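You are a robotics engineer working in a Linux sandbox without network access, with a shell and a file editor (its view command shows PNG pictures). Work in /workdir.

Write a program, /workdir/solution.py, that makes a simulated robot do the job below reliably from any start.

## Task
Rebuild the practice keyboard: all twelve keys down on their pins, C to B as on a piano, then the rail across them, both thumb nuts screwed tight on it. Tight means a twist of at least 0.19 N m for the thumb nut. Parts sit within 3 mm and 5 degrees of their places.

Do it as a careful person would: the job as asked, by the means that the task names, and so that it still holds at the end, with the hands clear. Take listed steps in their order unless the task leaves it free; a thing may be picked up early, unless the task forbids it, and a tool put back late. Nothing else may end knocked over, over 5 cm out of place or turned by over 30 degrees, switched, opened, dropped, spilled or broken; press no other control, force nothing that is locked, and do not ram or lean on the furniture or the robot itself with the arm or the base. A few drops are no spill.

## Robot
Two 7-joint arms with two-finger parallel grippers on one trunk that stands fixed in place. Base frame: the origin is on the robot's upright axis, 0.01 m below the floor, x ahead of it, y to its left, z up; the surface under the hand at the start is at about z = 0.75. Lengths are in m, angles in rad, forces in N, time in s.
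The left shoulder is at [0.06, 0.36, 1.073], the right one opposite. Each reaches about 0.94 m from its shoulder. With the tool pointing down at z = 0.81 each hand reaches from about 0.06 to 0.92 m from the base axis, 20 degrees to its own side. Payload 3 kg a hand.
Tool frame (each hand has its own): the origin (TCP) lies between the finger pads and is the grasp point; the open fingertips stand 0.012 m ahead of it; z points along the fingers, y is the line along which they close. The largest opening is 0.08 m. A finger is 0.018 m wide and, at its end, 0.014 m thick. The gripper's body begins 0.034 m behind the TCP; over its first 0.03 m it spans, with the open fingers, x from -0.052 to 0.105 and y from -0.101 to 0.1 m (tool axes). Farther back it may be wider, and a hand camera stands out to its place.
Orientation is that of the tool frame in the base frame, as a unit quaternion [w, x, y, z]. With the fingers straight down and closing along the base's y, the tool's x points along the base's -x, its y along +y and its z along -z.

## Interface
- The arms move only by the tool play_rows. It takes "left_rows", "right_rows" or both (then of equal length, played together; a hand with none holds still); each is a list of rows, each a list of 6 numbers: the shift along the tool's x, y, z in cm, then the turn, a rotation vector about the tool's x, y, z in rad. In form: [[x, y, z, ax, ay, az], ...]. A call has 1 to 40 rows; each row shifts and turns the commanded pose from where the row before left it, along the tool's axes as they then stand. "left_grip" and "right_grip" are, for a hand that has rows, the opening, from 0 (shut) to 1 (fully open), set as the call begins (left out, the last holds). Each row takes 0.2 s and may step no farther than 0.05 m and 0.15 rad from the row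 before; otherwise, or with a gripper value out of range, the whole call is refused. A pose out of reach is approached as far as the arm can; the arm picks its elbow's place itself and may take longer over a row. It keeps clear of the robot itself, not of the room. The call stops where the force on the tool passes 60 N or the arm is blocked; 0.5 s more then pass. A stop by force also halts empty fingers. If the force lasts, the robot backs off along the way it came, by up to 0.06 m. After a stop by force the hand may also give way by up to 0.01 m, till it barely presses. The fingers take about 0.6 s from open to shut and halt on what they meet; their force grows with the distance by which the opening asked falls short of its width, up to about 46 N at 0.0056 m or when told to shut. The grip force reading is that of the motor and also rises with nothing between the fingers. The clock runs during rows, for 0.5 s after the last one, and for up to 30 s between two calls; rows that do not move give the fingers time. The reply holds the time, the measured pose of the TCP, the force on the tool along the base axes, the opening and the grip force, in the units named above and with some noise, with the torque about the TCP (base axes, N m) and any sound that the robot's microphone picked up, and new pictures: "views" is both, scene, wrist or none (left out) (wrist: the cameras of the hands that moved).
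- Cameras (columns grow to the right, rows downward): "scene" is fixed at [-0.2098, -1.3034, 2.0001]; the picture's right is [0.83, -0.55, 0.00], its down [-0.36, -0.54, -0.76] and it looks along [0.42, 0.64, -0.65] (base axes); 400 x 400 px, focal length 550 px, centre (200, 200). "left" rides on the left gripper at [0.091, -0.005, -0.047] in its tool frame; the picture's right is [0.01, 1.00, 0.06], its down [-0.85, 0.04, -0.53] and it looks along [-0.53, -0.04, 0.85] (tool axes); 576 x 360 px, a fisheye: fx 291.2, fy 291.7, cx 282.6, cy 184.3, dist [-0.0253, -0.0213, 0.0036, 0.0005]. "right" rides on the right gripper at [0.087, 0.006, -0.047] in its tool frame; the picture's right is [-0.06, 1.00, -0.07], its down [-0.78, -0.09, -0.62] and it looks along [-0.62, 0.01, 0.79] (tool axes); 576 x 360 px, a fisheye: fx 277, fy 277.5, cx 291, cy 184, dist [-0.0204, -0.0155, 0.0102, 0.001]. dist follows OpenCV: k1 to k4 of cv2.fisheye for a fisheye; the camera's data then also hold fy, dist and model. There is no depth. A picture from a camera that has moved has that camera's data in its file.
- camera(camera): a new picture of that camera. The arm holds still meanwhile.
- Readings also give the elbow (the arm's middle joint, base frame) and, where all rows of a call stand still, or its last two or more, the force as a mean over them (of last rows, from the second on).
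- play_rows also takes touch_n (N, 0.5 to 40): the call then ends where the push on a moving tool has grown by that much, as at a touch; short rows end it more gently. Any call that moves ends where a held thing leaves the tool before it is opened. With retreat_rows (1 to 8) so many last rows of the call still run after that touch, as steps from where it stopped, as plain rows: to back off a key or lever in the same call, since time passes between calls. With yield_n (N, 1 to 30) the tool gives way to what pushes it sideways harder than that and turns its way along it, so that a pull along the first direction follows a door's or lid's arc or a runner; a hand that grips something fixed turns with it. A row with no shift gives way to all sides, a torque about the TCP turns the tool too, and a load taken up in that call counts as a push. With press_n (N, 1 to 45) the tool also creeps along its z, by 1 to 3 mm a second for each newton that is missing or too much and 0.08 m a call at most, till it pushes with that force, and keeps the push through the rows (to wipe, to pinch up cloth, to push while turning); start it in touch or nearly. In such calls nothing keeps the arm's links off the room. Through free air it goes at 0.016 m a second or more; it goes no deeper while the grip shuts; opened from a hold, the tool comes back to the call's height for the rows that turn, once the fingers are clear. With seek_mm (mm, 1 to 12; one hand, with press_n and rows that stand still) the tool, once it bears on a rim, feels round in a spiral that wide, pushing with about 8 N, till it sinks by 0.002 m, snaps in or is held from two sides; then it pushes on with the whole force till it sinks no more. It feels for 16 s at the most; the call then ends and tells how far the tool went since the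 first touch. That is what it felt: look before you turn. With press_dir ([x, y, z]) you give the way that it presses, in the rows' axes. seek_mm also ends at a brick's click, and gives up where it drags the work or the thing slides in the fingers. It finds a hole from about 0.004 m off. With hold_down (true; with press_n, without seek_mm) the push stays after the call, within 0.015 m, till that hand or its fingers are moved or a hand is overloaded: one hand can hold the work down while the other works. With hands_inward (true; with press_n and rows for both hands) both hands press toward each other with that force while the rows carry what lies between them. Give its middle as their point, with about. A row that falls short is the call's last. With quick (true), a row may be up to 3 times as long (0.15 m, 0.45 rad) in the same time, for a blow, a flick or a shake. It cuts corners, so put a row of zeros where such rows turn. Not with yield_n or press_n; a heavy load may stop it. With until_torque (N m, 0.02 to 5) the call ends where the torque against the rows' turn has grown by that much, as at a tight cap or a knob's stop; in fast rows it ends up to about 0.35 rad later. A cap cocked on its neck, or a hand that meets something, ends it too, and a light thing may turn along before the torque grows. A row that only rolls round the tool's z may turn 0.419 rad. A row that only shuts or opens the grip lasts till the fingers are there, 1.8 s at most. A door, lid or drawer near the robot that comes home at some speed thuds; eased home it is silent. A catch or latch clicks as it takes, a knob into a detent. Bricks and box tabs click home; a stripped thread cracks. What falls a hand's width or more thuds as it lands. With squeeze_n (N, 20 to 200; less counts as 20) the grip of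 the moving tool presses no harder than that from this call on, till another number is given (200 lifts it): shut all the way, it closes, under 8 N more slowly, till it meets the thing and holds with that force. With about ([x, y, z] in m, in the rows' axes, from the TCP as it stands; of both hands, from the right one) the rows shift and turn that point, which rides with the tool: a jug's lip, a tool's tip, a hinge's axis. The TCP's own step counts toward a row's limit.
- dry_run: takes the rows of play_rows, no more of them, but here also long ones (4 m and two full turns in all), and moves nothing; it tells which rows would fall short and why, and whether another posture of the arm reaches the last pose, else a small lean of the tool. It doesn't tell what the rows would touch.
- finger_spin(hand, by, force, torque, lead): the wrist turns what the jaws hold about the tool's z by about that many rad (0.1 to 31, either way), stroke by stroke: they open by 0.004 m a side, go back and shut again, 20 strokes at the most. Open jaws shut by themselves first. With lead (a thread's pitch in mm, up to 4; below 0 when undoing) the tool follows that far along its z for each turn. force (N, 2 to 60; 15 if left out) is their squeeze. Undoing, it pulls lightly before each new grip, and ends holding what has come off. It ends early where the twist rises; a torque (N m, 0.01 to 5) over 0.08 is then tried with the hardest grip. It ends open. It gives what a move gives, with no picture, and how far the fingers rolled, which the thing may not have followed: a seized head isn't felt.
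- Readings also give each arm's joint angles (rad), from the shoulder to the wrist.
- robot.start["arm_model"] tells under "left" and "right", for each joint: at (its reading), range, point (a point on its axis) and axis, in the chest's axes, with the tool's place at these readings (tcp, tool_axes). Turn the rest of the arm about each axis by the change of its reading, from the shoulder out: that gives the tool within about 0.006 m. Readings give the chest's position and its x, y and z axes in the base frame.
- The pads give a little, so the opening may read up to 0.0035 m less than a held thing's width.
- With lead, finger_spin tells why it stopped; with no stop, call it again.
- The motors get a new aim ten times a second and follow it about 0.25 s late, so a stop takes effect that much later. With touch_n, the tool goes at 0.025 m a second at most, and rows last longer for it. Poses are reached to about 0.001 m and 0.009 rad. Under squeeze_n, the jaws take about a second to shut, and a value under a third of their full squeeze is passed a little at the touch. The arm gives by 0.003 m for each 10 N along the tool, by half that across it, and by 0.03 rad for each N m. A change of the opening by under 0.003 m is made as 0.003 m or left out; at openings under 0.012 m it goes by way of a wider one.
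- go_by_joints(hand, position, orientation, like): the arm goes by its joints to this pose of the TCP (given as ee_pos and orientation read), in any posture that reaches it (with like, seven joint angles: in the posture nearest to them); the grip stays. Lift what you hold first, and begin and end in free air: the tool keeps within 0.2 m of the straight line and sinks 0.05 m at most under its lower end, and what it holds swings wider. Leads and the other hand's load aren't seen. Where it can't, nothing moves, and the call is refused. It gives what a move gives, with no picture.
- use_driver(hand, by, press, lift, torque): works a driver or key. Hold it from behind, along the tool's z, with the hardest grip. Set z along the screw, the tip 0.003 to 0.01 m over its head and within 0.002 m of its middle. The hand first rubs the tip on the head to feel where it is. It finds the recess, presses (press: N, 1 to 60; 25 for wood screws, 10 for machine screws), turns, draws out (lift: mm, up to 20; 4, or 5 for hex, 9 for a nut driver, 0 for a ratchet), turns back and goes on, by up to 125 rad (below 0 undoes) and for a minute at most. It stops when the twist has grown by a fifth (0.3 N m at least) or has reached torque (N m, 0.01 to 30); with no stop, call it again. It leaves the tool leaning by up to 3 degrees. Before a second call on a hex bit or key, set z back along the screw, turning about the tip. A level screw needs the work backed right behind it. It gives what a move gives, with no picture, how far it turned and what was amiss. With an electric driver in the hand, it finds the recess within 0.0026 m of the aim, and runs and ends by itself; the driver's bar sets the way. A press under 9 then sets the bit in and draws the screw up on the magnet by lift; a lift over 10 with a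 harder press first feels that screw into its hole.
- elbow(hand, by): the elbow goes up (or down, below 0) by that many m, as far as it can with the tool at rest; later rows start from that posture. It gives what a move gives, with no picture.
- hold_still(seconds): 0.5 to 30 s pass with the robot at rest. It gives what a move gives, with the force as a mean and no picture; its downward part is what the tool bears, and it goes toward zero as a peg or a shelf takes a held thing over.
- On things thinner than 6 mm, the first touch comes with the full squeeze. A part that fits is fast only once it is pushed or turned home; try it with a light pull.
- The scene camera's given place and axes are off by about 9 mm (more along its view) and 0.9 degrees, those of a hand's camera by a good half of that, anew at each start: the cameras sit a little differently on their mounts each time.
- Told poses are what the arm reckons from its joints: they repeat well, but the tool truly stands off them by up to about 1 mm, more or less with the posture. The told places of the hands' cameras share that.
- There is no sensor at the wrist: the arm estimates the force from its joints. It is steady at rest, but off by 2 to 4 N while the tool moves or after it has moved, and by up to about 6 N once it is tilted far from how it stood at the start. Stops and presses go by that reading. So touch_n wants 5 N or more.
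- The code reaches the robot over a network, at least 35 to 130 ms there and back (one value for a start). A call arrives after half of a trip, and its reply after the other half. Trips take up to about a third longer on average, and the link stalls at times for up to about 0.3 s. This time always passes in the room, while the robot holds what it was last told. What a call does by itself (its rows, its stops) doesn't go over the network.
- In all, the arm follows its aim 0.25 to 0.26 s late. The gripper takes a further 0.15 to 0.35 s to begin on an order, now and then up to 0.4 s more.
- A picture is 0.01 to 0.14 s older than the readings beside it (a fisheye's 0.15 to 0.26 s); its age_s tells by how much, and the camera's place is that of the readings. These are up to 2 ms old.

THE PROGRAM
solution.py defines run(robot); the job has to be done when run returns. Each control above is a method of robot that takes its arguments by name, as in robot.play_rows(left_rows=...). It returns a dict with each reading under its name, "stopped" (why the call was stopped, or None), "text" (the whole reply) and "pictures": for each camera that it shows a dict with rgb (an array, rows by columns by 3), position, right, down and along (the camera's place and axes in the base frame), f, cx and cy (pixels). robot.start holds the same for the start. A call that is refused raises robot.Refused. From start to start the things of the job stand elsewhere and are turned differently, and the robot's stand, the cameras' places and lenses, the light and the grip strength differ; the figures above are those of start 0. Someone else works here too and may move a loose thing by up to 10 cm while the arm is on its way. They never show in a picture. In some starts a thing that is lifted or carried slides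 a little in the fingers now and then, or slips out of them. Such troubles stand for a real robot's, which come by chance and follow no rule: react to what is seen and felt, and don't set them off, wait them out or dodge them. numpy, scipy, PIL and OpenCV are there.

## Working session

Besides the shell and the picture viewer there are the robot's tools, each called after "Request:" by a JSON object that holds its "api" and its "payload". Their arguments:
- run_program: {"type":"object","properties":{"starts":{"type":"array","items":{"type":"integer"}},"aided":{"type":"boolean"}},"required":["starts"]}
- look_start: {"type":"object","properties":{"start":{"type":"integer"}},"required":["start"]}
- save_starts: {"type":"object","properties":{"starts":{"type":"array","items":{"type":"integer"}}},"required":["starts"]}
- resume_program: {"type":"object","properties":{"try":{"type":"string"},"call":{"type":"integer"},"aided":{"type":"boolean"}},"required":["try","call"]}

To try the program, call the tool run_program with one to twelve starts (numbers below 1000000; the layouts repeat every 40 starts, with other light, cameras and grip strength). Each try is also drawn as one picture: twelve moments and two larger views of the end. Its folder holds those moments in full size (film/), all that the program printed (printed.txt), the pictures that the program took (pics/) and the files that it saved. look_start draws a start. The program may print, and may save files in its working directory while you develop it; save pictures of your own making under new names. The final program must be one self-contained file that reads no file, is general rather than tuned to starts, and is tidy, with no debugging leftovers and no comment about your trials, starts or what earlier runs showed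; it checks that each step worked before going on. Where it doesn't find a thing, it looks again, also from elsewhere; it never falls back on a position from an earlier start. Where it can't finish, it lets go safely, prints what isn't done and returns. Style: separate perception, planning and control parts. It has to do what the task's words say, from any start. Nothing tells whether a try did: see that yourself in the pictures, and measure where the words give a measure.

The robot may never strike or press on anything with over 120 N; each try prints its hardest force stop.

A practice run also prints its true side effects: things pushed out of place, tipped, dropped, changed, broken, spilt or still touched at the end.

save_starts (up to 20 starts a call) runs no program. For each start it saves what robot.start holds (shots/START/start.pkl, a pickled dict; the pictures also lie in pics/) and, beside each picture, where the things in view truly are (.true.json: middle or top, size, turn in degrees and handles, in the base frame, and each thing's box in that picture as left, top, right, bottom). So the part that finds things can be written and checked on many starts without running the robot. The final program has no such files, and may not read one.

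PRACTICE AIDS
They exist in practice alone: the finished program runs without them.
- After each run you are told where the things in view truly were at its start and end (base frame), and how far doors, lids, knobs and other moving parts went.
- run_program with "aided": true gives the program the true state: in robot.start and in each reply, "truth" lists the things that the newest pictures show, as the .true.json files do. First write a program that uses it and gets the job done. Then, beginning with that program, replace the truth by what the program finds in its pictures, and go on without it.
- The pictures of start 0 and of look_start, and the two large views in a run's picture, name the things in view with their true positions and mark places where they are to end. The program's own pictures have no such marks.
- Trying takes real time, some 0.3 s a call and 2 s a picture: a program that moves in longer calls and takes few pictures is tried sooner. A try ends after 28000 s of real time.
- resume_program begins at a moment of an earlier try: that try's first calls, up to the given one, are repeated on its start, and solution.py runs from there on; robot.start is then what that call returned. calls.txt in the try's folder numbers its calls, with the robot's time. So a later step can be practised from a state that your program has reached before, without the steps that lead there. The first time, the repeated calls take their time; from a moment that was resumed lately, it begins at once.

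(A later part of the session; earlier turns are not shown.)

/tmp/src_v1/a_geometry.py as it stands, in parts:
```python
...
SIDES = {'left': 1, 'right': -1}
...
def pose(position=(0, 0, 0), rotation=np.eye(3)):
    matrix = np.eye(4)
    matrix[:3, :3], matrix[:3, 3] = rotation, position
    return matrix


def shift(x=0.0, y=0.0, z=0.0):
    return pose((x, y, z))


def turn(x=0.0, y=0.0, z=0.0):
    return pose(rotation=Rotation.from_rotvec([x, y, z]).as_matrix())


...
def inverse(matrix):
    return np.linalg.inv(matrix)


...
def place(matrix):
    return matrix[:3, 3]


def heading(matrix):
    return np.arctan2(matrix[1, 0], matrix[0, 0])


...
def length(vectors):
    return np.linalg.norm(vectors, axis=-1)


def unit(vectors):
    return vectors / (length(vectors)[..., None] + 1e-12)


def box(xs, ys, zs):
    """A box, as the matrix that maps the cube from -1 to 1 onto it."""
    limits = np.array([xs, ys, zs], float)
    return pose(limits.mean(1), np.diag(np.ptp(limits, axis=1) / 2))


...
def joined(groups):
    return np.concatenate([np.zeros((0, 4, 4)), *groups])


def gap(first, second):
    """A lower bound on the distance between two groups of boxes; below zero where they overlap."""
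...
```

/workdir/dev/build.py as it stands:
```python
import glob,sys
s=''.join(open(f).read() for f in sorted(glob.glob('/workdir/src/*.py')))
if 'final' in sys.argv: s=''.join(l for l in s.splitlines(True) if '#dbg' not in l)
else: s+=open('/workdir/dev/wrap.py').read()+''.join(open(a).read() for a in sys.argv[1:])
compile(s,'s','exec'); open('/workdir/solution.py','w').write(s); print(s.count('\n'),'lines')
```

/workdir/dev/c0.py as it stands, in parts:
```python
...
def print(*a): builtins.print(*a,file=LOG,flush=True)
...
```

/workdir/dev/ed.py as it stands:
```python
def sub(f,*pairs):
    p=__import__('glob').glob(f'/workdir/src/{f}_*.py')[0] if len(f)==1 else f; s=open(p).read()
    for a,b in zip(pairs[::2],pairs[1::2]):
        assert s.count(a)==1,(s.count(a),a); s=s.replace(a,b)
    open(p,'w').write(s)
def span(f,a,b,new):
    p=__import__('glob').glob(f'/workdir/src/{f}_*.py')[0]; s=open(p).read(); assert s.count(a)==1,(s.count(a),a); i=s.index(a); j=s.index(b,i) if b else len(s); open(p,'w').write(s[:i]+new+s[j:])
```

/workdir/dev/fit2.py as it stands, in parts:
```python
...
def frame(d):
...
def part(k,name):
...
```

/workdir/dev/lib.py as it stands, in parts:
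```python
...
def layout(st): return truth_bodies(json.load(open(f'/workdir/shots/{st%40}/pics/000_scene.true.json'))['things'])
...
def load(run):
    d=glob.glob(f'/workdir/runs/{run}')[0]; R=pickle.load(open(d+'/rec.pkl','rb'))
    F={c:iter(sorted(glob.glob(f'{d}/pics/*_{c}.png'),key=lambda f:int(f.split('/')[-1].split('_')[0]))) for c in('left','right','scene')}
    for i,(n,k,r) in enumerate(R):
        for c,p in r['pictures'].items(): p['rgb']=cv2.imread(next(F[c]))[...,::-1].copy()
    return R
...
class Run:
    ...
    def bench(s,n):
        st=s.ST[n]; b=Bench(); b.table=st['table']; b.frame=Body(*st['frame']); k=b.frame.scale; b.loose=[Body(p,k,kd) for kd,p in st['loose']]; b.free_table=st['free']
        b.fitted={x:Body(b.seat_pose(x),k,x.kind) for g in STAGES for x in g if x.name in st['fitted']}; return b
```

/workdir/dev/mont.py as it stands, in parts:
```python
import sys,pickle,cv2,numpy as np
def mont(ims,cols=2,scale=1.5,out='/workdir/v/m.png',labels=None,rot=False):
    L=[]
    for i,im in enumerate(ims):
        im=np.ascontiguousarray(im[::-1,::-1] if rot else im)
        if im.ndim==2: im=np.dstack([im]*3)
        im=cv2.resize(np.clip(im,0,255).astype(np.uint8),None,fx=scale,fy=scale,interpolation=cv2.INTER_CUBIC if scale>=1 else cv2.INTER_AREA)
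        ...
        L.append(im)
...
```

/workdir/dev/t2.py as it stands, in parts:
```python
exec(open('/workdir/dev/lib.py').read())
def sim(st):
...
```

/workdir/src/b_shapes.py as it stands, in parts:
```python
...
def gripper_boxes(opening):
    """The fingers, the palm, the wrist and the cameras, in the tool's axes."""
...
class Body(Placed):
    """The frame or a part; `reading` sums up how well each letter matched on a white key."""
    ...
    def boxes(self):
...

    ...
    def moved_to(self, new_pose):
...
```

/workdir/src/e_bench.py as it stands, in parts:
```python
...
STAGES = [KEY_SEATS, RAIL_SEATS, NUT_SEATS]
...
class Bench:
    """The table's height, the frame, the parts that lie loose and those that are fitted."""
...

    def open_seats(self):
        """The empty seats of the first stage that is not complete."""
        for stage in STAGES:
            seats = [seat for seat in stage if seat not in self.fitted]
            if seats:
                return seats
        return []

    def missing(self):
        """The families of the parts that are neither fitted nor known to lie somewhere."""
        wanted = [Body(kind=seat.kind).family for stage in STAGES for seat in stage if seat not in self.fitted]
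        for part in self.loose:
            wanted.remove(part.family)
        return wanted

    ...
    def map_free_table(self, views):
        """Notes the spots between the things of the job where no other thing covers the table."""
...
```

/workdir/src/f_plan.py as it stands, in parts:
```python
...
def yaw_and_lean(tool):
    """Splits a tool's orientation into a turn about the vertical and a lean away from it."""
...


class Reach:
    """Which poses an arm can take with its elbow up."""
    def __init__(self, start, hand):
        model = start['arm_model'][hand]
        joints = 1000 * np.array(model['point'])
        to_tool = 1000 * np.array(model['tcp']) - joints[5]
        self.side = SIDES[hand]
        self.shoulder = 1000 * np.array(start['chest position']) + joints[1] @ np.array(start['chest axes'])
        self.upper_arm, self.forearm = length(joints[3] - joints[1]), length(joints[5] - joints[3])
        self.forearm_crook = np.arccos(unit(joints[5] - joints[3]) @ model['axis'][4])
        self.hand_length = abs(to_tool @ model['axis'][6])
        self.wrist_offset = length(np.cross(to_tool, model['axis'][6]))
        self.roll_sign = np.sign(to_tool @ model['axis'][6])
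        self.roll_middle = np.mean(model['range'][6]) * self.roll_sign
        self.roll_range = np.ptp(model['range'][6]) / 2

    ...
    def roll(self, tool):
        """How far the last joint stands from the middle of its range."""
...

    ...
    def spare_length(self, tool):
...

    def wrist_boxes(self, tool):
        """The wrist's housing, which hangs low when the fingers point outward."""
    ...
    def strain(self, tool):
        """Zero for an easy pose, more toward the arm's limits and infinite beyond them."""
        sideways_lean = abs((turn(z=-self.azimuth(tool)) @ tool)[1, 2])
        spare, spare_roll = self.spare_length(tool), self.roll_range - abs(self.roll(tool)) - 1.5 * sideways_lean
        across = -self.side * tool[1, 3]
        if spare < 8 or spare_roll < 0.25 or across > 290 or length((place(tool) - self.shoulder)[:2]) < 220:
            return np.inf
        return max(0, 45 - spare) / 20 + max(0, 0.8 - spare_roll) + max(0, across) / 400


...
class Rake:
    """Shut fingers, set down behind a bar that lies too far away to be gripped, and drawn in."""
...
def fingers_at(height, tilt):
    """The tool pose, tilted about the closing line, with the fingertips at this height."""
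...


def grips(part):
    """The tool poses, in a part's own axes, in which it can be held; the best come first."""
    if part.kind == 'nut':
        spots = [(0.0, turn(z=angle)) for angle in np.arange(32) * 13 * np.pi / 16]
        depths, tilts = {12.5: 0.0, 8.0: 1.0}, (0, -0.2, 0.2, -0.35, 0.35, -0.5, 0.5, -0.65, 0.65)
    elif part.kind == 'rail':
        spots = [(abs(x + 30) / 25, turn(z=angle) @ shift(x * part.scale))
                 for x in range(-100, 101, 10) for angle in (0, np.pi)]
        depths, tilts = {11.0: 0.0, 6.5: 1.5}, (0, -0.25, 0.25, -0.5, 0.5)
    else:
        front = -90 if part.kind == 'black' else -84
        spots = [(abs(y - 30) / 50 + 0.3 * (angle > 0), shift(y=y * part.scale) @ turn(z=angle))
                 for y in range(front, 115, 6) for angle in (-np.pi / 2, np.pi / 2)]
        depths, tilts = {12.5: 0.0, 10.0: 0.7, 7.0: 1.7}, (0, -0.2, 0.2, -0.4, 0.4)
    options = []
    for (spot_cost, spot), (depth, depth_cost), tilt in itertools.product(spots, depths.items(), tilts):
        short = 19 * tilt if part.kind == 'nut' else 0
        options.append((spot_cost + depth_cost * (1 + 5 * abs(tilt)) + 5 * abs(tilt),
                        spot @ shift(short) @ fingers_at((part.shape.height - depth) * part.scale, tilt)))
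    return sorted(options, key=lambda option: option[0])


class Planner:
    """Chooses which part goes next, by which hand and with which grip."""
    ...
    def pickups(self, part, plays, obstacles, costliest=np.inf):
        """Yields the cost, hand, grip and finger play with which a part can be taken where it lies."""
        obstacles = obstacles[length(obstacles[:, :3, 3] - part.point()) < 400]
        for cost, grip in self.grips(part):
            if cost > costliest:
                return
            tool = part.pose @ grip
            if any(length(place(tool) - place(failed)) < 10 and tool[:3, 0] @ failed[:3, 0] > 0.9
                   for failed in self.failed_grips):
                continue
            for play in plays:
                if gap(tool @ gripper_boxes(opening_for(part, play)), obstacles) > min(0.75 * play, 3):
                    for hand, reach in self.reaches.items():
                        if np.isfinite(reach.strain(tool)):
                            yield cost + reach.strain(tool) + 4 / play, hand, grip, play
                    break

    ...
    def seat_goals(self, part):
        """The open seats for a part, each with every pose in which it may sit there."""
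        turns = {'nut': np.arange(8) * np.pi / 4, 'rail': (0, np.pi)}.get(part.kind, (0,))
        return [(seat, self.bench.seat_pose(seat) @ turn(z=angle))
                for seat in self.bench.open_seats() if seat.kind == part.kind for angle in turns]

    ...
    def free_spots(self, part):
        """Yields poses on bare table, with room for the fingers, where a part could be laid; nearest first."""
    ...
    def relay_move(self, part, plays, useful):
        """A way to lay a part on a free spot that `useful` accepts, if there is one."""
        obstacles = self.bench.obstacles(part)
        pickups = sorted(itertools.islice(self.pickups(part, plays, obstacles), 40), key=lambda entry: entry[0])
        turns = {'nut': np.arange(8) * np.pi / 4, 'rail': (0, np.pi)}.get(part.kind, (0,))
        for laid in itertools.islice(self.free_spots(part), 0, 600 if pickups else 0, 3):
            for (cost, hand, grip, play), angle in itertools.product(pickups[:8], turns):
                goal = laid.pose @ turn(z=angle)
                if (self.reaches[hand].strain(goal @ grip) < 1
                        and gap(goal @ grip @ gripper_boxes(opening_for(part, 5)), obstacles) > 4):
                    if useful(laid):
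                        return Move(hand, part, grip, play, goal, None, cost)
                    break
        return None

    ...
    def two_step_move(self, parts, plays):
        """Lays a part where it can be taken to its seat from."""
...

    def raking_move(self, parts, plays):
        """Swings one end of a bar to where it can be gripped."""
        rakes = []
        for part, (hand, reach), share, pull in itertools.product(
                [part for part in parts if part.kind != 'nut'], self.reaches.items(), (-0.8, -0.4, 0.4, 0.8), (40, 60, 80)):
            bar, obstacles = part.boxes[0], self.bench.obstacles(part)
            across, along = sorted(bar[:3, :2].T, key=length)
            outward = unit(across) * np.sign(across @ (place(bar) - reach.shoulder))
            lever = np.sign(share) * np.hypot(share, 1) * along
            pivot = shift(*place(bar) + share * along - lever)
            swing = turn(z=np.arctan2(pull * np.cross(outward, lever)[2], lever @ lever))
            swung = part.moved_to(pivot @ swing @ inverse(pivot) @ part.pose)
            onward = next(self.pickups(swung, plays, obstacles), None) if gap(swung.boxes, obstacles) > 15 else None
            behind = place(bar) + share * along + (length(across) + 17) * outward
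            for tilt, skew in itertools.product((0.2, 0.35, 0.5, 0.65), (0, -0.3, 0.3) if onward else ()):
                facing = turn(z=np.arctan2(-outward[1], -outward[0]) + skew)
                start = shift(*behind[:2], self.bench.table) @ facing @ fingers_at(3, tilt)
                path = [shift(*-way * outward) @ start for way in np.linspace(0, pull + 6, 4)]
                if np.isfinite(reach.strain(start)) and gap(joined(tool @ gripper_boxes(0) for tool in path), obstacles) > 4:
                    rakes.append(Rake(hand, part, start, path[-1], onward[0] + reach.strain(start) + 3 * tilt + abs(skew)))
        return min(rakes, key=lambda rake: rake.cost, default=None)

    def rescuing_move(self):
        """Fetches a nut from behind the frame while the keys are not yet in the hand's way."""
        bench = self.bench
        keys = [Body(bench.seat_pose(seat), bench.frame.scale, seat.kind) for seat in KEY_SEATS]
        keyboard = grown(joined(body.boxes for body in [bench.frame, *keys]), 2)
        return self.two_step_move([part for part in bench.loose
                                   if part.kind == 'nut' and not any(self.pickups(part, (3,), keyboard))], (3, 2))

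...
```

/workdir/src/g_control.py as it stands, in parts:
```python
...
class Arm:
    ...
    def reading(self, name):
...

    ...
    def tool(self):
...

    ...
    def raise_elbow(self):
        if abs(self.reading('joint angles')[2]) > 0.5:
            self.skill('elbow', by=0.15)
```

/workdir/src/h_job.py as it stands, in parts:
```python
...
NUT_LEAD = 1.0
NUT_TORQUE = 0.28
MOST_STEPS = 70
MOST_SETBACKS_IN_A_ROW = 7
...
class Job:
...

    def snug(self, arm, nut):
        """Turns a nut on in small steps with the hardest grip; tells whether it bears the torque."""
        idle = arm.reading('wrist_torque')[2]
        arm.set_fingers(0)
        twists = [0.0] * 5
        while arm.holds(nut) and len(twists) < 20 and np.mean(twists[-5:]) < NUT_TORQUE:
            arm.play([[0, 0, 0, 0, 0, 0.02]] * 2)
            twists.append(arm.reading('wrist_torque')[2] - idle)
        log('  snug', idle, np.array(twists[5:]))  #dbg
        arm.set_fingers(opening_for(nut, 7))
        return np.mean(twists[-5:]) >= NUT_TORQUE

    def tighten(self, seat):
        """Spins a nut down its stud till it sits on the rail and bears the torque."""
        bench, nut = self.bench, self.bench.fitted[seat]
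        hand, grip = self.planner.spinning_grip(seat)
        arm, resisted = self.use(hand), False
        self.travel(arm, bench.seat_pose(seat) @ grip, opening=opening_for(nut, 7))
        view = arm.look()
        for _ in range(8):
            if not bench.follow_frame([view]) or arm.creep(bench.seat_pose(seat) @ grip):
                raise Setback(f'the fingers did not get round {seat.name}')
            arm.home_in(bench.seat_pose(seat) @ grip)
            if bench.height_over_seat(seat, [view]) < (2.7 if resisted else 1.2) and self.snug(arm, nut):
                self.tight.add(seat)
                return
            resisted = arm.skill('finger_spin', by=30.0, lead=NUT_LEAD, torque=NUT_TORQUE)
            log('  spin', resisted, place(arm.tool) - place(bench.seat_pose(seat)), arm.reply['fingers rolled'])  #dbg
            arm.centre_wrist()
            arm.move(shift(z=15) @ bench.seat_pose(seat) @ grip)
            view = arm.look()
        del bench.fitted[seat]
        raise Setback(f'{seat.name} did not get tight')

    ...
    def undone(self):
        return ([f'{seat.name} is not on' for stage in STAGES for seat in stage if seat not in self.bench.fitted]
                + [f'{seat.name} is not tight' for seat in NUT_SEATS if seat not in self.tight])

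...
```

```bash
cd /workdir && cat > /tmp/e.py <<'EOF'
import sys; sys.path.insert(0,'/workdir/dev')
from ed import *
sub('f',
"np.arccos(unit(joints[5] - joints[3]) @ model['axis'][4])","np.arccos(abs(unit(joints[5] - joints[3]) @ model['axis'][4]))",
"""        if spare < 8 or spare_roll""","""        if spare < 4 or spare_roll""",
"""        return max(0, 45 - spare) / 20 + max(0, 0.8 - spare_roll) + max(0, across) / 400
""","""        return max(0, 45 - spare) / 20 + max(0, 9 - spare) / 2 + max(0, 0.8 - spare_roll) + max(0, across) / 400

    def allows(self, tool, obstacles):
        \"\"\"Tells whether the arm gets to a pose with its wrist clear of the obstacles.\"\"\"
        upright = tool[2, 2] < -0.97
        return np.isfinite(self.strain(tool)) and (upright or gap(self.wrist_boxes(tool), obstacles) > 4.5)
""",
"""                        if np.isfinite(reach.strain(tool)):
""","""                        if reach.allows(tool, obstacles):
""",
"""        depths, tilts = {12.5: 0.0, 8.0: 1.0}, (0, -0.2, 0.2, -0.35, 0.35, -0.5, 0.5, -0.65, 0.65)""",
"""        depths, tilts = {12.5: 0.0, 10.0: 0.5, 8.0: 1.0}, (0, -0.2, 0.2, -0.35, 0.35, -0.5, 0.5, 0.54, 0.58, 0.65)""",
)
span('f','    def raking_move(','    def rescuing_move(','''    def rakes(self, part, plays, hand, share, pull):
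        """Yields the ways to draw a bar in by this much, at this share of its half length from the middle."""
        bar, reach, obstacles = part.boxes[0], self.reaches[hand], self.bench.obstacles(part)
        across, along = sorted(bar[:3, :2].T, key=length)
        outward = unit(across) * np.sign(across @ (place(bar) - reach.shoulder))
        lever = np.sign(share) * np.hypot(share, 1) * along
        pivot = shift(*place(bar) + share * along - lever)
        swing = turn(z=np.arctan2(pull * np.cross(outward, lever)[2], lever @ lever))
        swung = part.moved_to(pivot @ swing @ inverse(pivot) @ part.pose)
        onward = gap(swung.boxes, obstacles) > 15 and next(self.pickups(swung, plays, obstacles), None)
        if not onward:
            return
        behind = place(bar) + share * along + (length(across) + 17) * outward
        for tilt, skew in itertools.product((0.2, 0.35, 0.5, 0.65), (0, -0.3, 0.3)):
            facing = turn(z=np.arctan2(-outward[1], -outward[0]) + skew)
            start = shift(*behind[:2], self.bench.table) @ facing @ fingers_at(3, tilt)
            path = [shift(*-way * outward) @ start for way in np.linspace(0, pull + 6, 4)]
            if all(reach.allows(tool, obstacles) and gap(tool @ gripper_boxes(0), obstacles) > 4 for tool in path):
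                yield Rake(hand, part, start, path[-1], onward[0] + reach.strain(start) + 3 * tilt + abs(skew))

    def raking_move(self, parts, plays):
        """Swings one end of a bar to where it can be gripped."""
        ways = list(itertools.product(self.reaches, (-0.8, -0.4, 0.4, 0.8), (40, 60, 80)))
        rakes = [rake for part in parts if part.kind != 'nut' for way in ways for rake in self.rakes(part, plays, *way)]
        return min(rakes, key=lambda rake: rake.cost, default=None)

''')
EOF
python /tmp/e.py && time python dev/t2.py
```

```text
0  3s
1 bl[u113 z18 t0.0 p3 c5.0] nl[u-4 z17 t0.2 p5 c3.6] 10s
2 rl[u30 z15 t0.0 p5 c2.7] 7s
3 Fl[u106 z15 t0.0 p5 c3.5] bl[RELAY u-77 z15 t0.0 p5 c5.0] nr[u4 z17 t0.2 p5 c4.5] 9s
4 bl[u-12 z18 t0.0 p2 c3.7] Cr[u12 z16 t0.0 p5 c3.9] br[u56 z16 t0.0 p2 c5.0] Er[u-12 z18 t0.0 p2 c4.0] nr[u1 z17 t0.2 p5 c4.6] STUCK ['nut'] 32s
5 Cr[u31 z17 t0.2 p5 c4.4] nr[u0 z16 t0.0 p5 c3.2] 4s
6 bl[u17 z15 t0.0 p5 c4.3] 6s
7 br[u17 z15 t0.0 p3 c2.7] 7s
8 bl[u17 z15 t0.0 p2 c3.3] Bl[u17 z15 t0.0 p5 c2.7] Fl[u29 z15 t0.0 p5 c2.9] Gl[RELAY u-29 z18 t0.0 p3 c3.3] 10s
9 br[u17 z15 t0.0 p2 c2.6] nl[u3 z17 t0.2 p5 c3.7] nl[RELAY u0 z17 t0.5 p5 c3.7] 7s
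10 Gl[u31 z18 t0.0 p2 c2.9] 6s
11 br[u13 z21 t0.0 p3 c3.4] rr[u31 z17 t0.3 p5 c3.5] 7s
12 Gl[u107 z15 t0.0 p5 c3.6] 4s
13 RAKE left 0.4 86 t0.50 9s
14 Al[u13 z16 t0.0 p5 c3.1] bl[u13 z16 t0.0 p5 c5.1] Bl[u13 z16 t0.0 p5 c4.5] RAKE right -0.8 66 t0.50 8s
15 rl[RELAY u-92 z19 t0.0 p5 c5.1] 3s
16 bl[u109 z16 t0.0 p3 c3.0] Dl[RELAY u-73 z16 t0.0 p5 c3.1] 18s
17  5s
18 nr[RELAY u7 z17 t0.5 p5 c3.8] 6s
19  3s
20 br[u112 z18 t0.0 p5 c3.2] Al[RELAY u-75 z18 t0.0 p5 c3.5] nr[u4 z17 t0.2 p5 c3.6] 13s
21 bl[u64 z15 t0.0 p2 c2.9] 6s
22 br[u73 z16 t0.0 p2 c2.9] Cr[u55 z18 t0.0 p2 c3.2] rl[u-31 z15 t0.0 p5 c3.1] 8s
23 nr[u3 z17 t0.2 p5 c3.9] 3s
24 Dl[u37 z21 t0.0 p5 c2.6] nl[u1 z17 t0.2 p5 c3.1] 8s
25 Ar[u49 z18 t0.0 p2 c3.1] 5s
26 bl[u18 z15 t0.0 p5 c3.1] Bl[u18 z15 t0.0 p5 c3.5] 3s
27 Cl[RELAY u-57 z15 t0.0 p3 c3.1] nr[u0 z15 t0.0 p5 c3.1] 8s
28 Ar[u43 z18 t0.0 p2 c3.0] nl[u0 z16 t0.0 p5 c5.0] 5s
29 nl[u2 z17 t0.2 p5 c3.7] 4s
30  4s
31 nr[u-5 z17 t0.2 p5 c3.8] 4s
32 Fl[u105 z18 t0.0 p3 c3.8] nr[u5 z17 t0.2 p5 c4.1] 7s
33 Dr[u17 z15 t0.0 p5 c4.4] Gl[u-17 z16 t0.2 p5 c5.5] bl[RELAY u28 z15 t0.0 p5 c1.0] RAKE left -0.8 86 t0.65 rl[u-46 z16 t0.3 p5 c4.4] 14s
34 br[RELAY u-29 z15 t0.0 p5 c2.3] 9s
35 br[u114 z18 t0.0 p1.2 c5.6] rl[u-95 z15 t0.0 p5 c3.2] 10s
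36 nr[RELAY u-5 z18 t0.5 p5 c3.4] nr[u-2 z17 t0.2 p5 c2.9] 5s
37 br[RELAY u-32 z18 t0.0 p5 c2.9] Al[RELAY u-70 z18 t0.0 p5 c3.4] rl[u32 z15 t0.0 p5 c2.7] nr[u4 z17 t0.2 p5 c3.5] 17s
38  7s
39 Bl[u18 z16 t0.0 p5 c4.3] 7s/workdir/dev/t2.py:11: RuntimeWarning: invalid value encountered in arccos
  tilt=np.arccos(-m.grip[2,2]); odd=m.cost>2.6 or not m.seat
/workdir/dev/t2.py:11: RuntimeWarning: invalid value encountered in arccos
  tilt=np.arccos(-m.grip[2,2]); odd=m.cost>2.6 or not m.seat

real	2m37.733s
user	5m5.706s
sys	0m0.507s
```

```bash
cd /workdir && cat dev/plan_view.py | head -30; cat > /tmp/s4.py <<'EOF'
exec(open('/workdir/dev/lib.py').read())
st=4
start=pickle.load(open(f'shots/{st}/start.pkl','rb')); T=layout(st); fr=T[0]
print('frame',place(fr.pose),heading(fr.pose),fr.scale)
R={h:Reach(start,h) for h in SIDES}
for h in R: print(h,R[h].shoulder,R[h].hand_length,R[h].wrist_offset,R[h].forearm_crook,R[h].upper_arm,R[h].forearm)
for n in [b for b in T if b.kind=='nut']:
    print('nut',place(n.pose),[length((place(n.pose)-R[h].shoulder)[:2]) for h in R], place(inverse(fr.pose)@n.pose))
n=max([b for b in T if b.kind=='nut'],key=lambda b:b.pose[0,3])
for h in R:
  for depth,off in ((12.5,19),(10,19),(8,19),(0,19)):
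    res=[]
    for yaw in np.arange(-1.6,1.6,0.05):
        for tilt in np.arange(0.3,1.2,0.02):
            tool=shift(*place(n.pose))@turn(z=yaw+np.pi)@shift(min(off*tilt,12))@fingers_at((16-depth)*n.scale,tilt)
            sp=R[h].spare_length(tool)
            if sp<2: continue
            g1=gap(tool@gripper_boxes(32),fr.boxes); g2=gap(R[h].wrist_boxes(tool),joined([fr.boxes,[box((0,2000),(-1000,1000),(0,fr.pose[2,3]))]]))
            res.append((min(sp,g1+2,g2),yaw,tilt,sp,g1,g2,R[h].roll(tool)))
    print(h,depth,np.array(sorted(res)[-1:]))
EOF
python /tmp/s4.py
```

```text
exec(open('/workdir/dev/lib.py').read())
ims=[]
for st in map(int,sys.argv[1:]):
    T=layout(st); im=np.full((330,720,3),255,np.uint8); P=lambda p:np.int32(np.stack([360-p[...,1]/2,(1000-p[...,0])/2],-1))
    for b in T:
        for s in b.boxes[:(1 if b.kind!='frame' else 8)+(b.family in('white','black'))]:
            cv2.polylines(im,[P(transform(s,[(-1,-1,0),(1,-1,0),(1,1,0),(-1,1,0)]))],True,(200,0,0) if b.kind in('rail','nut') else (0,0,0),1,cv2.LINE_AA)
        r=[length(b.point()[:2]-(60,360*s)) for s in(1,-1)]
        if min(r)>780: print(st,b.kind,b.point(),round(np.degrees(heading(b.pose))),np.array(r),'frame',T[0].point(),round(np.degrees(heading(T[0].pose))),round(b.scale,2),'gap',round(gap(b.boxes,T[0].boxes)))
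    for s in(1,-1):
        for r in(790,870): cv2.circle(im,tuple(P(np.array([60,360*s]))),r//2,(0,150,255),1,cv2.LINE_AA)
    ims.append(im)
mont(ims,2,1,labels=sys.argv[1:])
frame [668.  37. 744.] -1.4486232791552935 1.0324459234608987
left [  59.93  359.91 1073.  ] 207.00038000000004 87.98120927649316 0.2118014054770897 326.5505320773494 392.7775324531687
right [  60.07 -360.09 1073.  ] 207.06527 87.95437012180871 0.21164333924402015 326.5527828697836 392.7691179306234
nut [ 869. -169.  744.] [np.float64(966.6154379731373), np.float64(831.19139368018)] [228.96 174.4    0.  ]
nut [889. -47. 744.] [np.float64(923.546293873783), np.float64(886.0844908517472)] [110.31 209.12   0.  ]
left 12.5 []
left 10 []
left 8 []
left 0 []
right 12.5 [[ 4.55  0.3   0.56  4.55  5.62  6.82 -2.29]]
right 10 [[ 5.2   0.3   0.56  5.2   6.99  9.36 -2.29]]
right 8 [[ 7.14  0.3   0.58  7.6   6.44  7.14 -2.29]]
right 0 [[10.89  0.3   0.6  11.49  9.45 10.89 -2.28]]
```

```bash
cd /workdir && cat > /tmp/e.py <<'EOF'
import sys; sys.path.insert(0,'/workdir/dev')
from ed import *
sub('f',
"""        spots = [(0.0, turn(z=angle)) for angle in np.arange(32) * 13 * np.pi / 16]
        depths, tilts = {12.5: 0.0, 10.0: 0.5, 8.0: 1.0}, (0, -0.2, 0.2, -0.35, 0.35, -0.5, 0.5, 0.54, 0.58, 0.65)""",
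"""        spots = [(0.0, turn(z=angle)) for angle in np.arange(32) * 13 * np.pi / 16]
        spots += [(2.0, spot @ turn(z=np.pi / 32)) for _, spot in spots]
        depths, tilts = {12.5: 0.0, 10.0: 0.5, 8.0: 1.0}, (0.2, 0.35, 0.5, 0.54, 0.56, 0.58, 0.65)""",
"""{11.0: 0.0, 6.5: 1.5}, (0, -0.25, 0.25, -0.5, 0.5)""","""{11.0: 0.0, 6.5: 1.5}, (0.25, 0.5)""",
"""7.0: 1.7}, (0, -0.2, 0.2, -0.4, 0.4)
    options = []
""","""7.0: 1.7}, (0.2, 0.4)
    tilts = [0.0] + [sign * tilt for tilt in tilts for sign in (-1, 1)]
    options = []
""",
)
sub('g',"""        if abs(self.reading('joint angles')[2]) > 0.5:""","""        \"\"\"Brings the elbow back up once it has sagged; the sooner, the more the tool leans.\"\"\"
        if abs(self.reading('joint angles')[2]) > max(0.5 - length(yaw_and_lean(self.aim)[1]), 0.1):""")
EOF
python /tmp/e.py && time python dev/t2.py 4 9 18 36 && python dev/build.py
```

```text
4 bl[u-12 z18 t0.0 p2 c3.7] Cr[u12 z16 t0.0 p5 c3.9] br[u56 z16 t0.0 p2 c5.0] Er[u-12 z18 t0.0 p2 c4.0] nr[RELAY u-15 z22 t0.6 p3 c12.2] nr[u2 z17 t0.2 p5 c5.6] 103s
9 br[u17 z15 t0.0 p2 c2.6] nl[u3 z17 t0.2 p5 c3.7] nl[RELAY u0 z17 t0.5 p5 c3.7] 6s
18 nr[RELAY u8 z17 t0.5 p5 c3.8] 5s
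36 nr[RELAY u-5 z18 t0.5 p5 c3.4] nr[u-2 z17 t0.2 p5 c2.9] 4s
1764 lines/workdir/dev/t2.py:11: RuntimeWarning: invalid value encountered in arccos
  tilt=np.arccos(-m.grip[2,2]); odd=m.cost>2.6 or not m.seat

real	1m43.401s
user	1m53.791s
sys	0m3.869s
```

```bash
cd /workdir && cat > /tmp/e.py <<'EOF'
import sys; sys.path.insert(0,'/workdir/dev')
from ed import *
sub('f',
"""        return self.two_step_move([part for part in bench.loose
                                   if part.kind == 'nut' and not any(self.pickups(part, (3,), keyboard))], (3, 2))""",
"""        nuts = [part for part in bench.loose if part.kind == 'nut']
        return self.two_step_move([nut for nut in nuts if not any(self.pickups(nut, (3,), keyboard, 2.6))], (3, 2))""")
EOF
python /tmp/e.py && time python dev/t2.py 4 9 18 36 2>/dev/null && python dev/build.py
```

```text
4 bl[u-12 z18 t0.0 p2 c3.7] Cr[u12 z16 t0.0 p5 c3.9] br[u56 z16 t0.0 p2 c5.0] Er[u-12 z18 t0.0 p2 c4.0] nr[RELAY u-15 z22 t0.6 p3 c12.2] nr[u2 z17 t0.2 p5 c5.6] 93s
9 br[u17 z15 t0.0 p2 c2.6] nl[u3 z17 t0.2 p5 c3.7] nl[RELAY u0 z17 t0.5 p5 c3.7] 6s
18 nr[RELAY u8 z17 t0.5 p5 c3.8] 5s
36 nr[RELAY u-5 z18 t0.5 p5 c3.4] nr[u-2 z17 t0.2 p5 c2.9] 4s
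1764 lines
real	1m33.640s
user	1m42.804s
sys	0m4.993s
```

```bash
cd /workdir && cat > /tmp/s4.py <<'EOF'
exec(open('/workdir/dev/lib.py').read())
st=4
start=pickle.load(open(f'shots/{st}/start.pkl','rb')); T=layout(st); b=Bench(); b.frame=T[0]; b.table=T[0].pose[2,3]; b.loose=T[1:]; b.map_free_table([])
P=Planner(b,{h:Reach(start,h) for h in SIDES})
n=max([x for x in T if x.kind=='nut'],key=lambda b:b.pose[0,3])
for name,ob in (('all',b.obstacles(n)),('frame',b.frame.boxes)):
    t=time.time()
    for c,h,g,p in P.pickups(n,(3,2),ob):
        tool=n.pose@g; print(name,round(c,1),h,place(g),p,round(P.reaches[h].spare_length(tool),1),[ (x.kind,round(gap(joined([tool@gripper_boxes(32),P.reaches[h].wrist_boxes(tool)]),x.boxes),1)) for x in T if x is not n and gap(joined([tool@gripper_boxes(32),P.reaches[h].wrist_boxes(tool)]),x.boxes)<10])
    print(time.time()-t)
t=time.time(); print(len(list(itertools.islice(P.free_spots(n),600))),time.time()-t)
t=time.time(); print(P.rescuing_move(),time.time()-t)
EOF
python /tmp/s4.py; python dev/plan_view.py 4
```

```text
all 10.6 right [-6.75 -8.22 17.76] 3 4.6 [('frame', np.float64(4.9))]
all 12.2 right [-7.52 -7.52 22.41] 3 5.0 [('frame', np.float64(6.5))]
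all 12.6 right [-5.91 -8.85 22.41] 2 5.8 [('frame', np.float64(1.7))]
all 12.2 right [-6.75 -8.22 20.35] 3 5.2 [('frame', np.float64(6.3))]
all 11.3 right [-6.99 -8.52 20.34] 3 7.1 [('frame', np.float64(4.6))]
all 13.8 right [-6.75 -8.22 22.41] 3 5.8 [('frame', np.float64(7.4))]
all 13.0 right [-6.99 -8.52 22.41] 3 7.6 [('frame', np.float64(5.8))]
1.754728078842163
frame 10.6 right [-6.75 -8.22 17.76] 3 4.6 [('frame', np.float64(4.9))]
frame 12.2 right [-7.52 -7.52 22.41] 3 5.0 [('frame', np.float64(6.5))]
frame 12.6 right [-5.91 -8.85 22.41] 2 5.8 [('frame', np.float64(1.7))]
frame 12.2 right [-6.75 -8.22 20.35] 3 5.2 [('frame', np.float64(6.3))]
frame 11.3 right [-6.99 -8.52 20.34] 3 7.1 [('frame', np.float64(4.6))]
frame 13.8 right [-6.75 -8.22 22.41] 3 5.8 [('frame', np.float64(7.4))]
frame 13.0 right [-6.99 -8.52 22.41] 3 7.6 [('frame', np.float64(5.8))]
1.4518585205078125
34 0.5656130313873291
None 2.8180336952209473
4 nut [ 869. -169.  744.] 75 [966.6  831.24] frame [668.  37. 744.] -83 1.03 gap 104
4 nut [889. -47. 744.] -33 [923.52 886.12] frame [668.  37. 744.] -83 1.03 gap 48
```

```bash
cd /workdir && cat > /tmp/e.py <<'EOF'
import sys; sys.path.insert(0,'/workdir/dev')
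from ed import *
sub('f',
'''        """The open seats for a part, each with every pose in which it may sit there."""''','''        """The empty seats for a part, each with every pose in which it may sit there."""''',
"""                for seat in self.bench.open_seats() if seat.kind == part.kind for angle in turns]""",
"""                for seat in self.bench.empty_seats() if seat.kind == part.kind for angle in turns]""")
sub('e',
'''    def open_seats(self):
''','''    def empty_seats(self):
        return [seat for stage in STAGES for seat in stage if seat not in self.fitted]

    def open_seats(self):
''',
"""[Body(kind=seat.kind).family for stage in STAGES for seat in stage if seat not in self.fitted]""","""[Body(kind=seat.kind).family for seat in self.empty_seats()]""")
sub('h',"""for stage in STAGES for seat in stage if seat not in self.bench.fitted]""","""for seat in self.bench.empty_seats()]""")
EOF
python /tmp/e.py && time python dev/t2.py 4 9 18 36 2>/dev/null && python dev/build.py
```

```text
4 nr[RELAY u-15 z18 t0.6 p3 c10.6] bl[u-12 z18 t0.0 p2 c3.7] Cr[u12 z16 t0.0 p5 c3.9] br[u56 z16 t0.0 p2 c5.0] Er[u-12 z18 t0.0 p2 c4.0] nr[u2 z17 t0.2 p5 c5.6] 13s
9 br[u17 z15 t0.0 p2 c2.6] nl[u3 z17 t0.2 p5 c3.7] nl[RELAY u0 z17 t0.5 p5 c3.7] 7s
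18 nr[RELAY u8 z17 t0.5 p5 c3.8] 5s
36 nr[RELAY u-5 z18 t0.5 p5 c3.4] nr[u-2 z17 t0.2 p5 c2.9] 4s
1767 lines
real	0m16.388s
user	0m29.613s
sys	0m0.230s
```

```bash
cd /workdir && cat > /tmp/e.py <<'EOF'
import sys; sys.path.insert(0,'/workdir/dev')
from ed import *
sub('f',
"""                goal = laid.pose @ turn(z=angle)
                if (self.reaches[hand].strain(goal @ grip) < 1
""","""                reach, goal = self.reaches[hand], laid.pose @ turn(z=angle)
                if (reach.strain(goal @ grip) < 1 and reach.allows(goal @ grip, obstacles)
""")
sub('h',
"NUT_TORQUE = 0.28\n","NUT_TORQUE, LEAST_NUT_TORQUE = 0.28, 0.22\n",
'''    def snug(self, arm, nut):
        """Turns a nut on in small steps with the hardest grip; tells whether it bears the torque."""''',
'''    def snug(self, arm, nut):
        """Turns a nut on in small steps with the hardest grip; returns the torque that it bore in the end."""''',
"""        return np.mean(twists[-5:]) >= NUT_TORQUE
""","""        return np.mean(twists[-5:])
""",
"""        for _ in range(8):
            if not bench.follow_frame""","""        for enough in [NUT_TORQUE] * 5 + [LEAST_NUT_TORQUE] * 4:
            if not bench.follow_frame""",
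"""and self.snug(arm, nut):""","""and self.snug(arm, nut) >= enough:""")
EOF
python /tmp/e.py && python dev/build.py
```

```text
1767 lines
```

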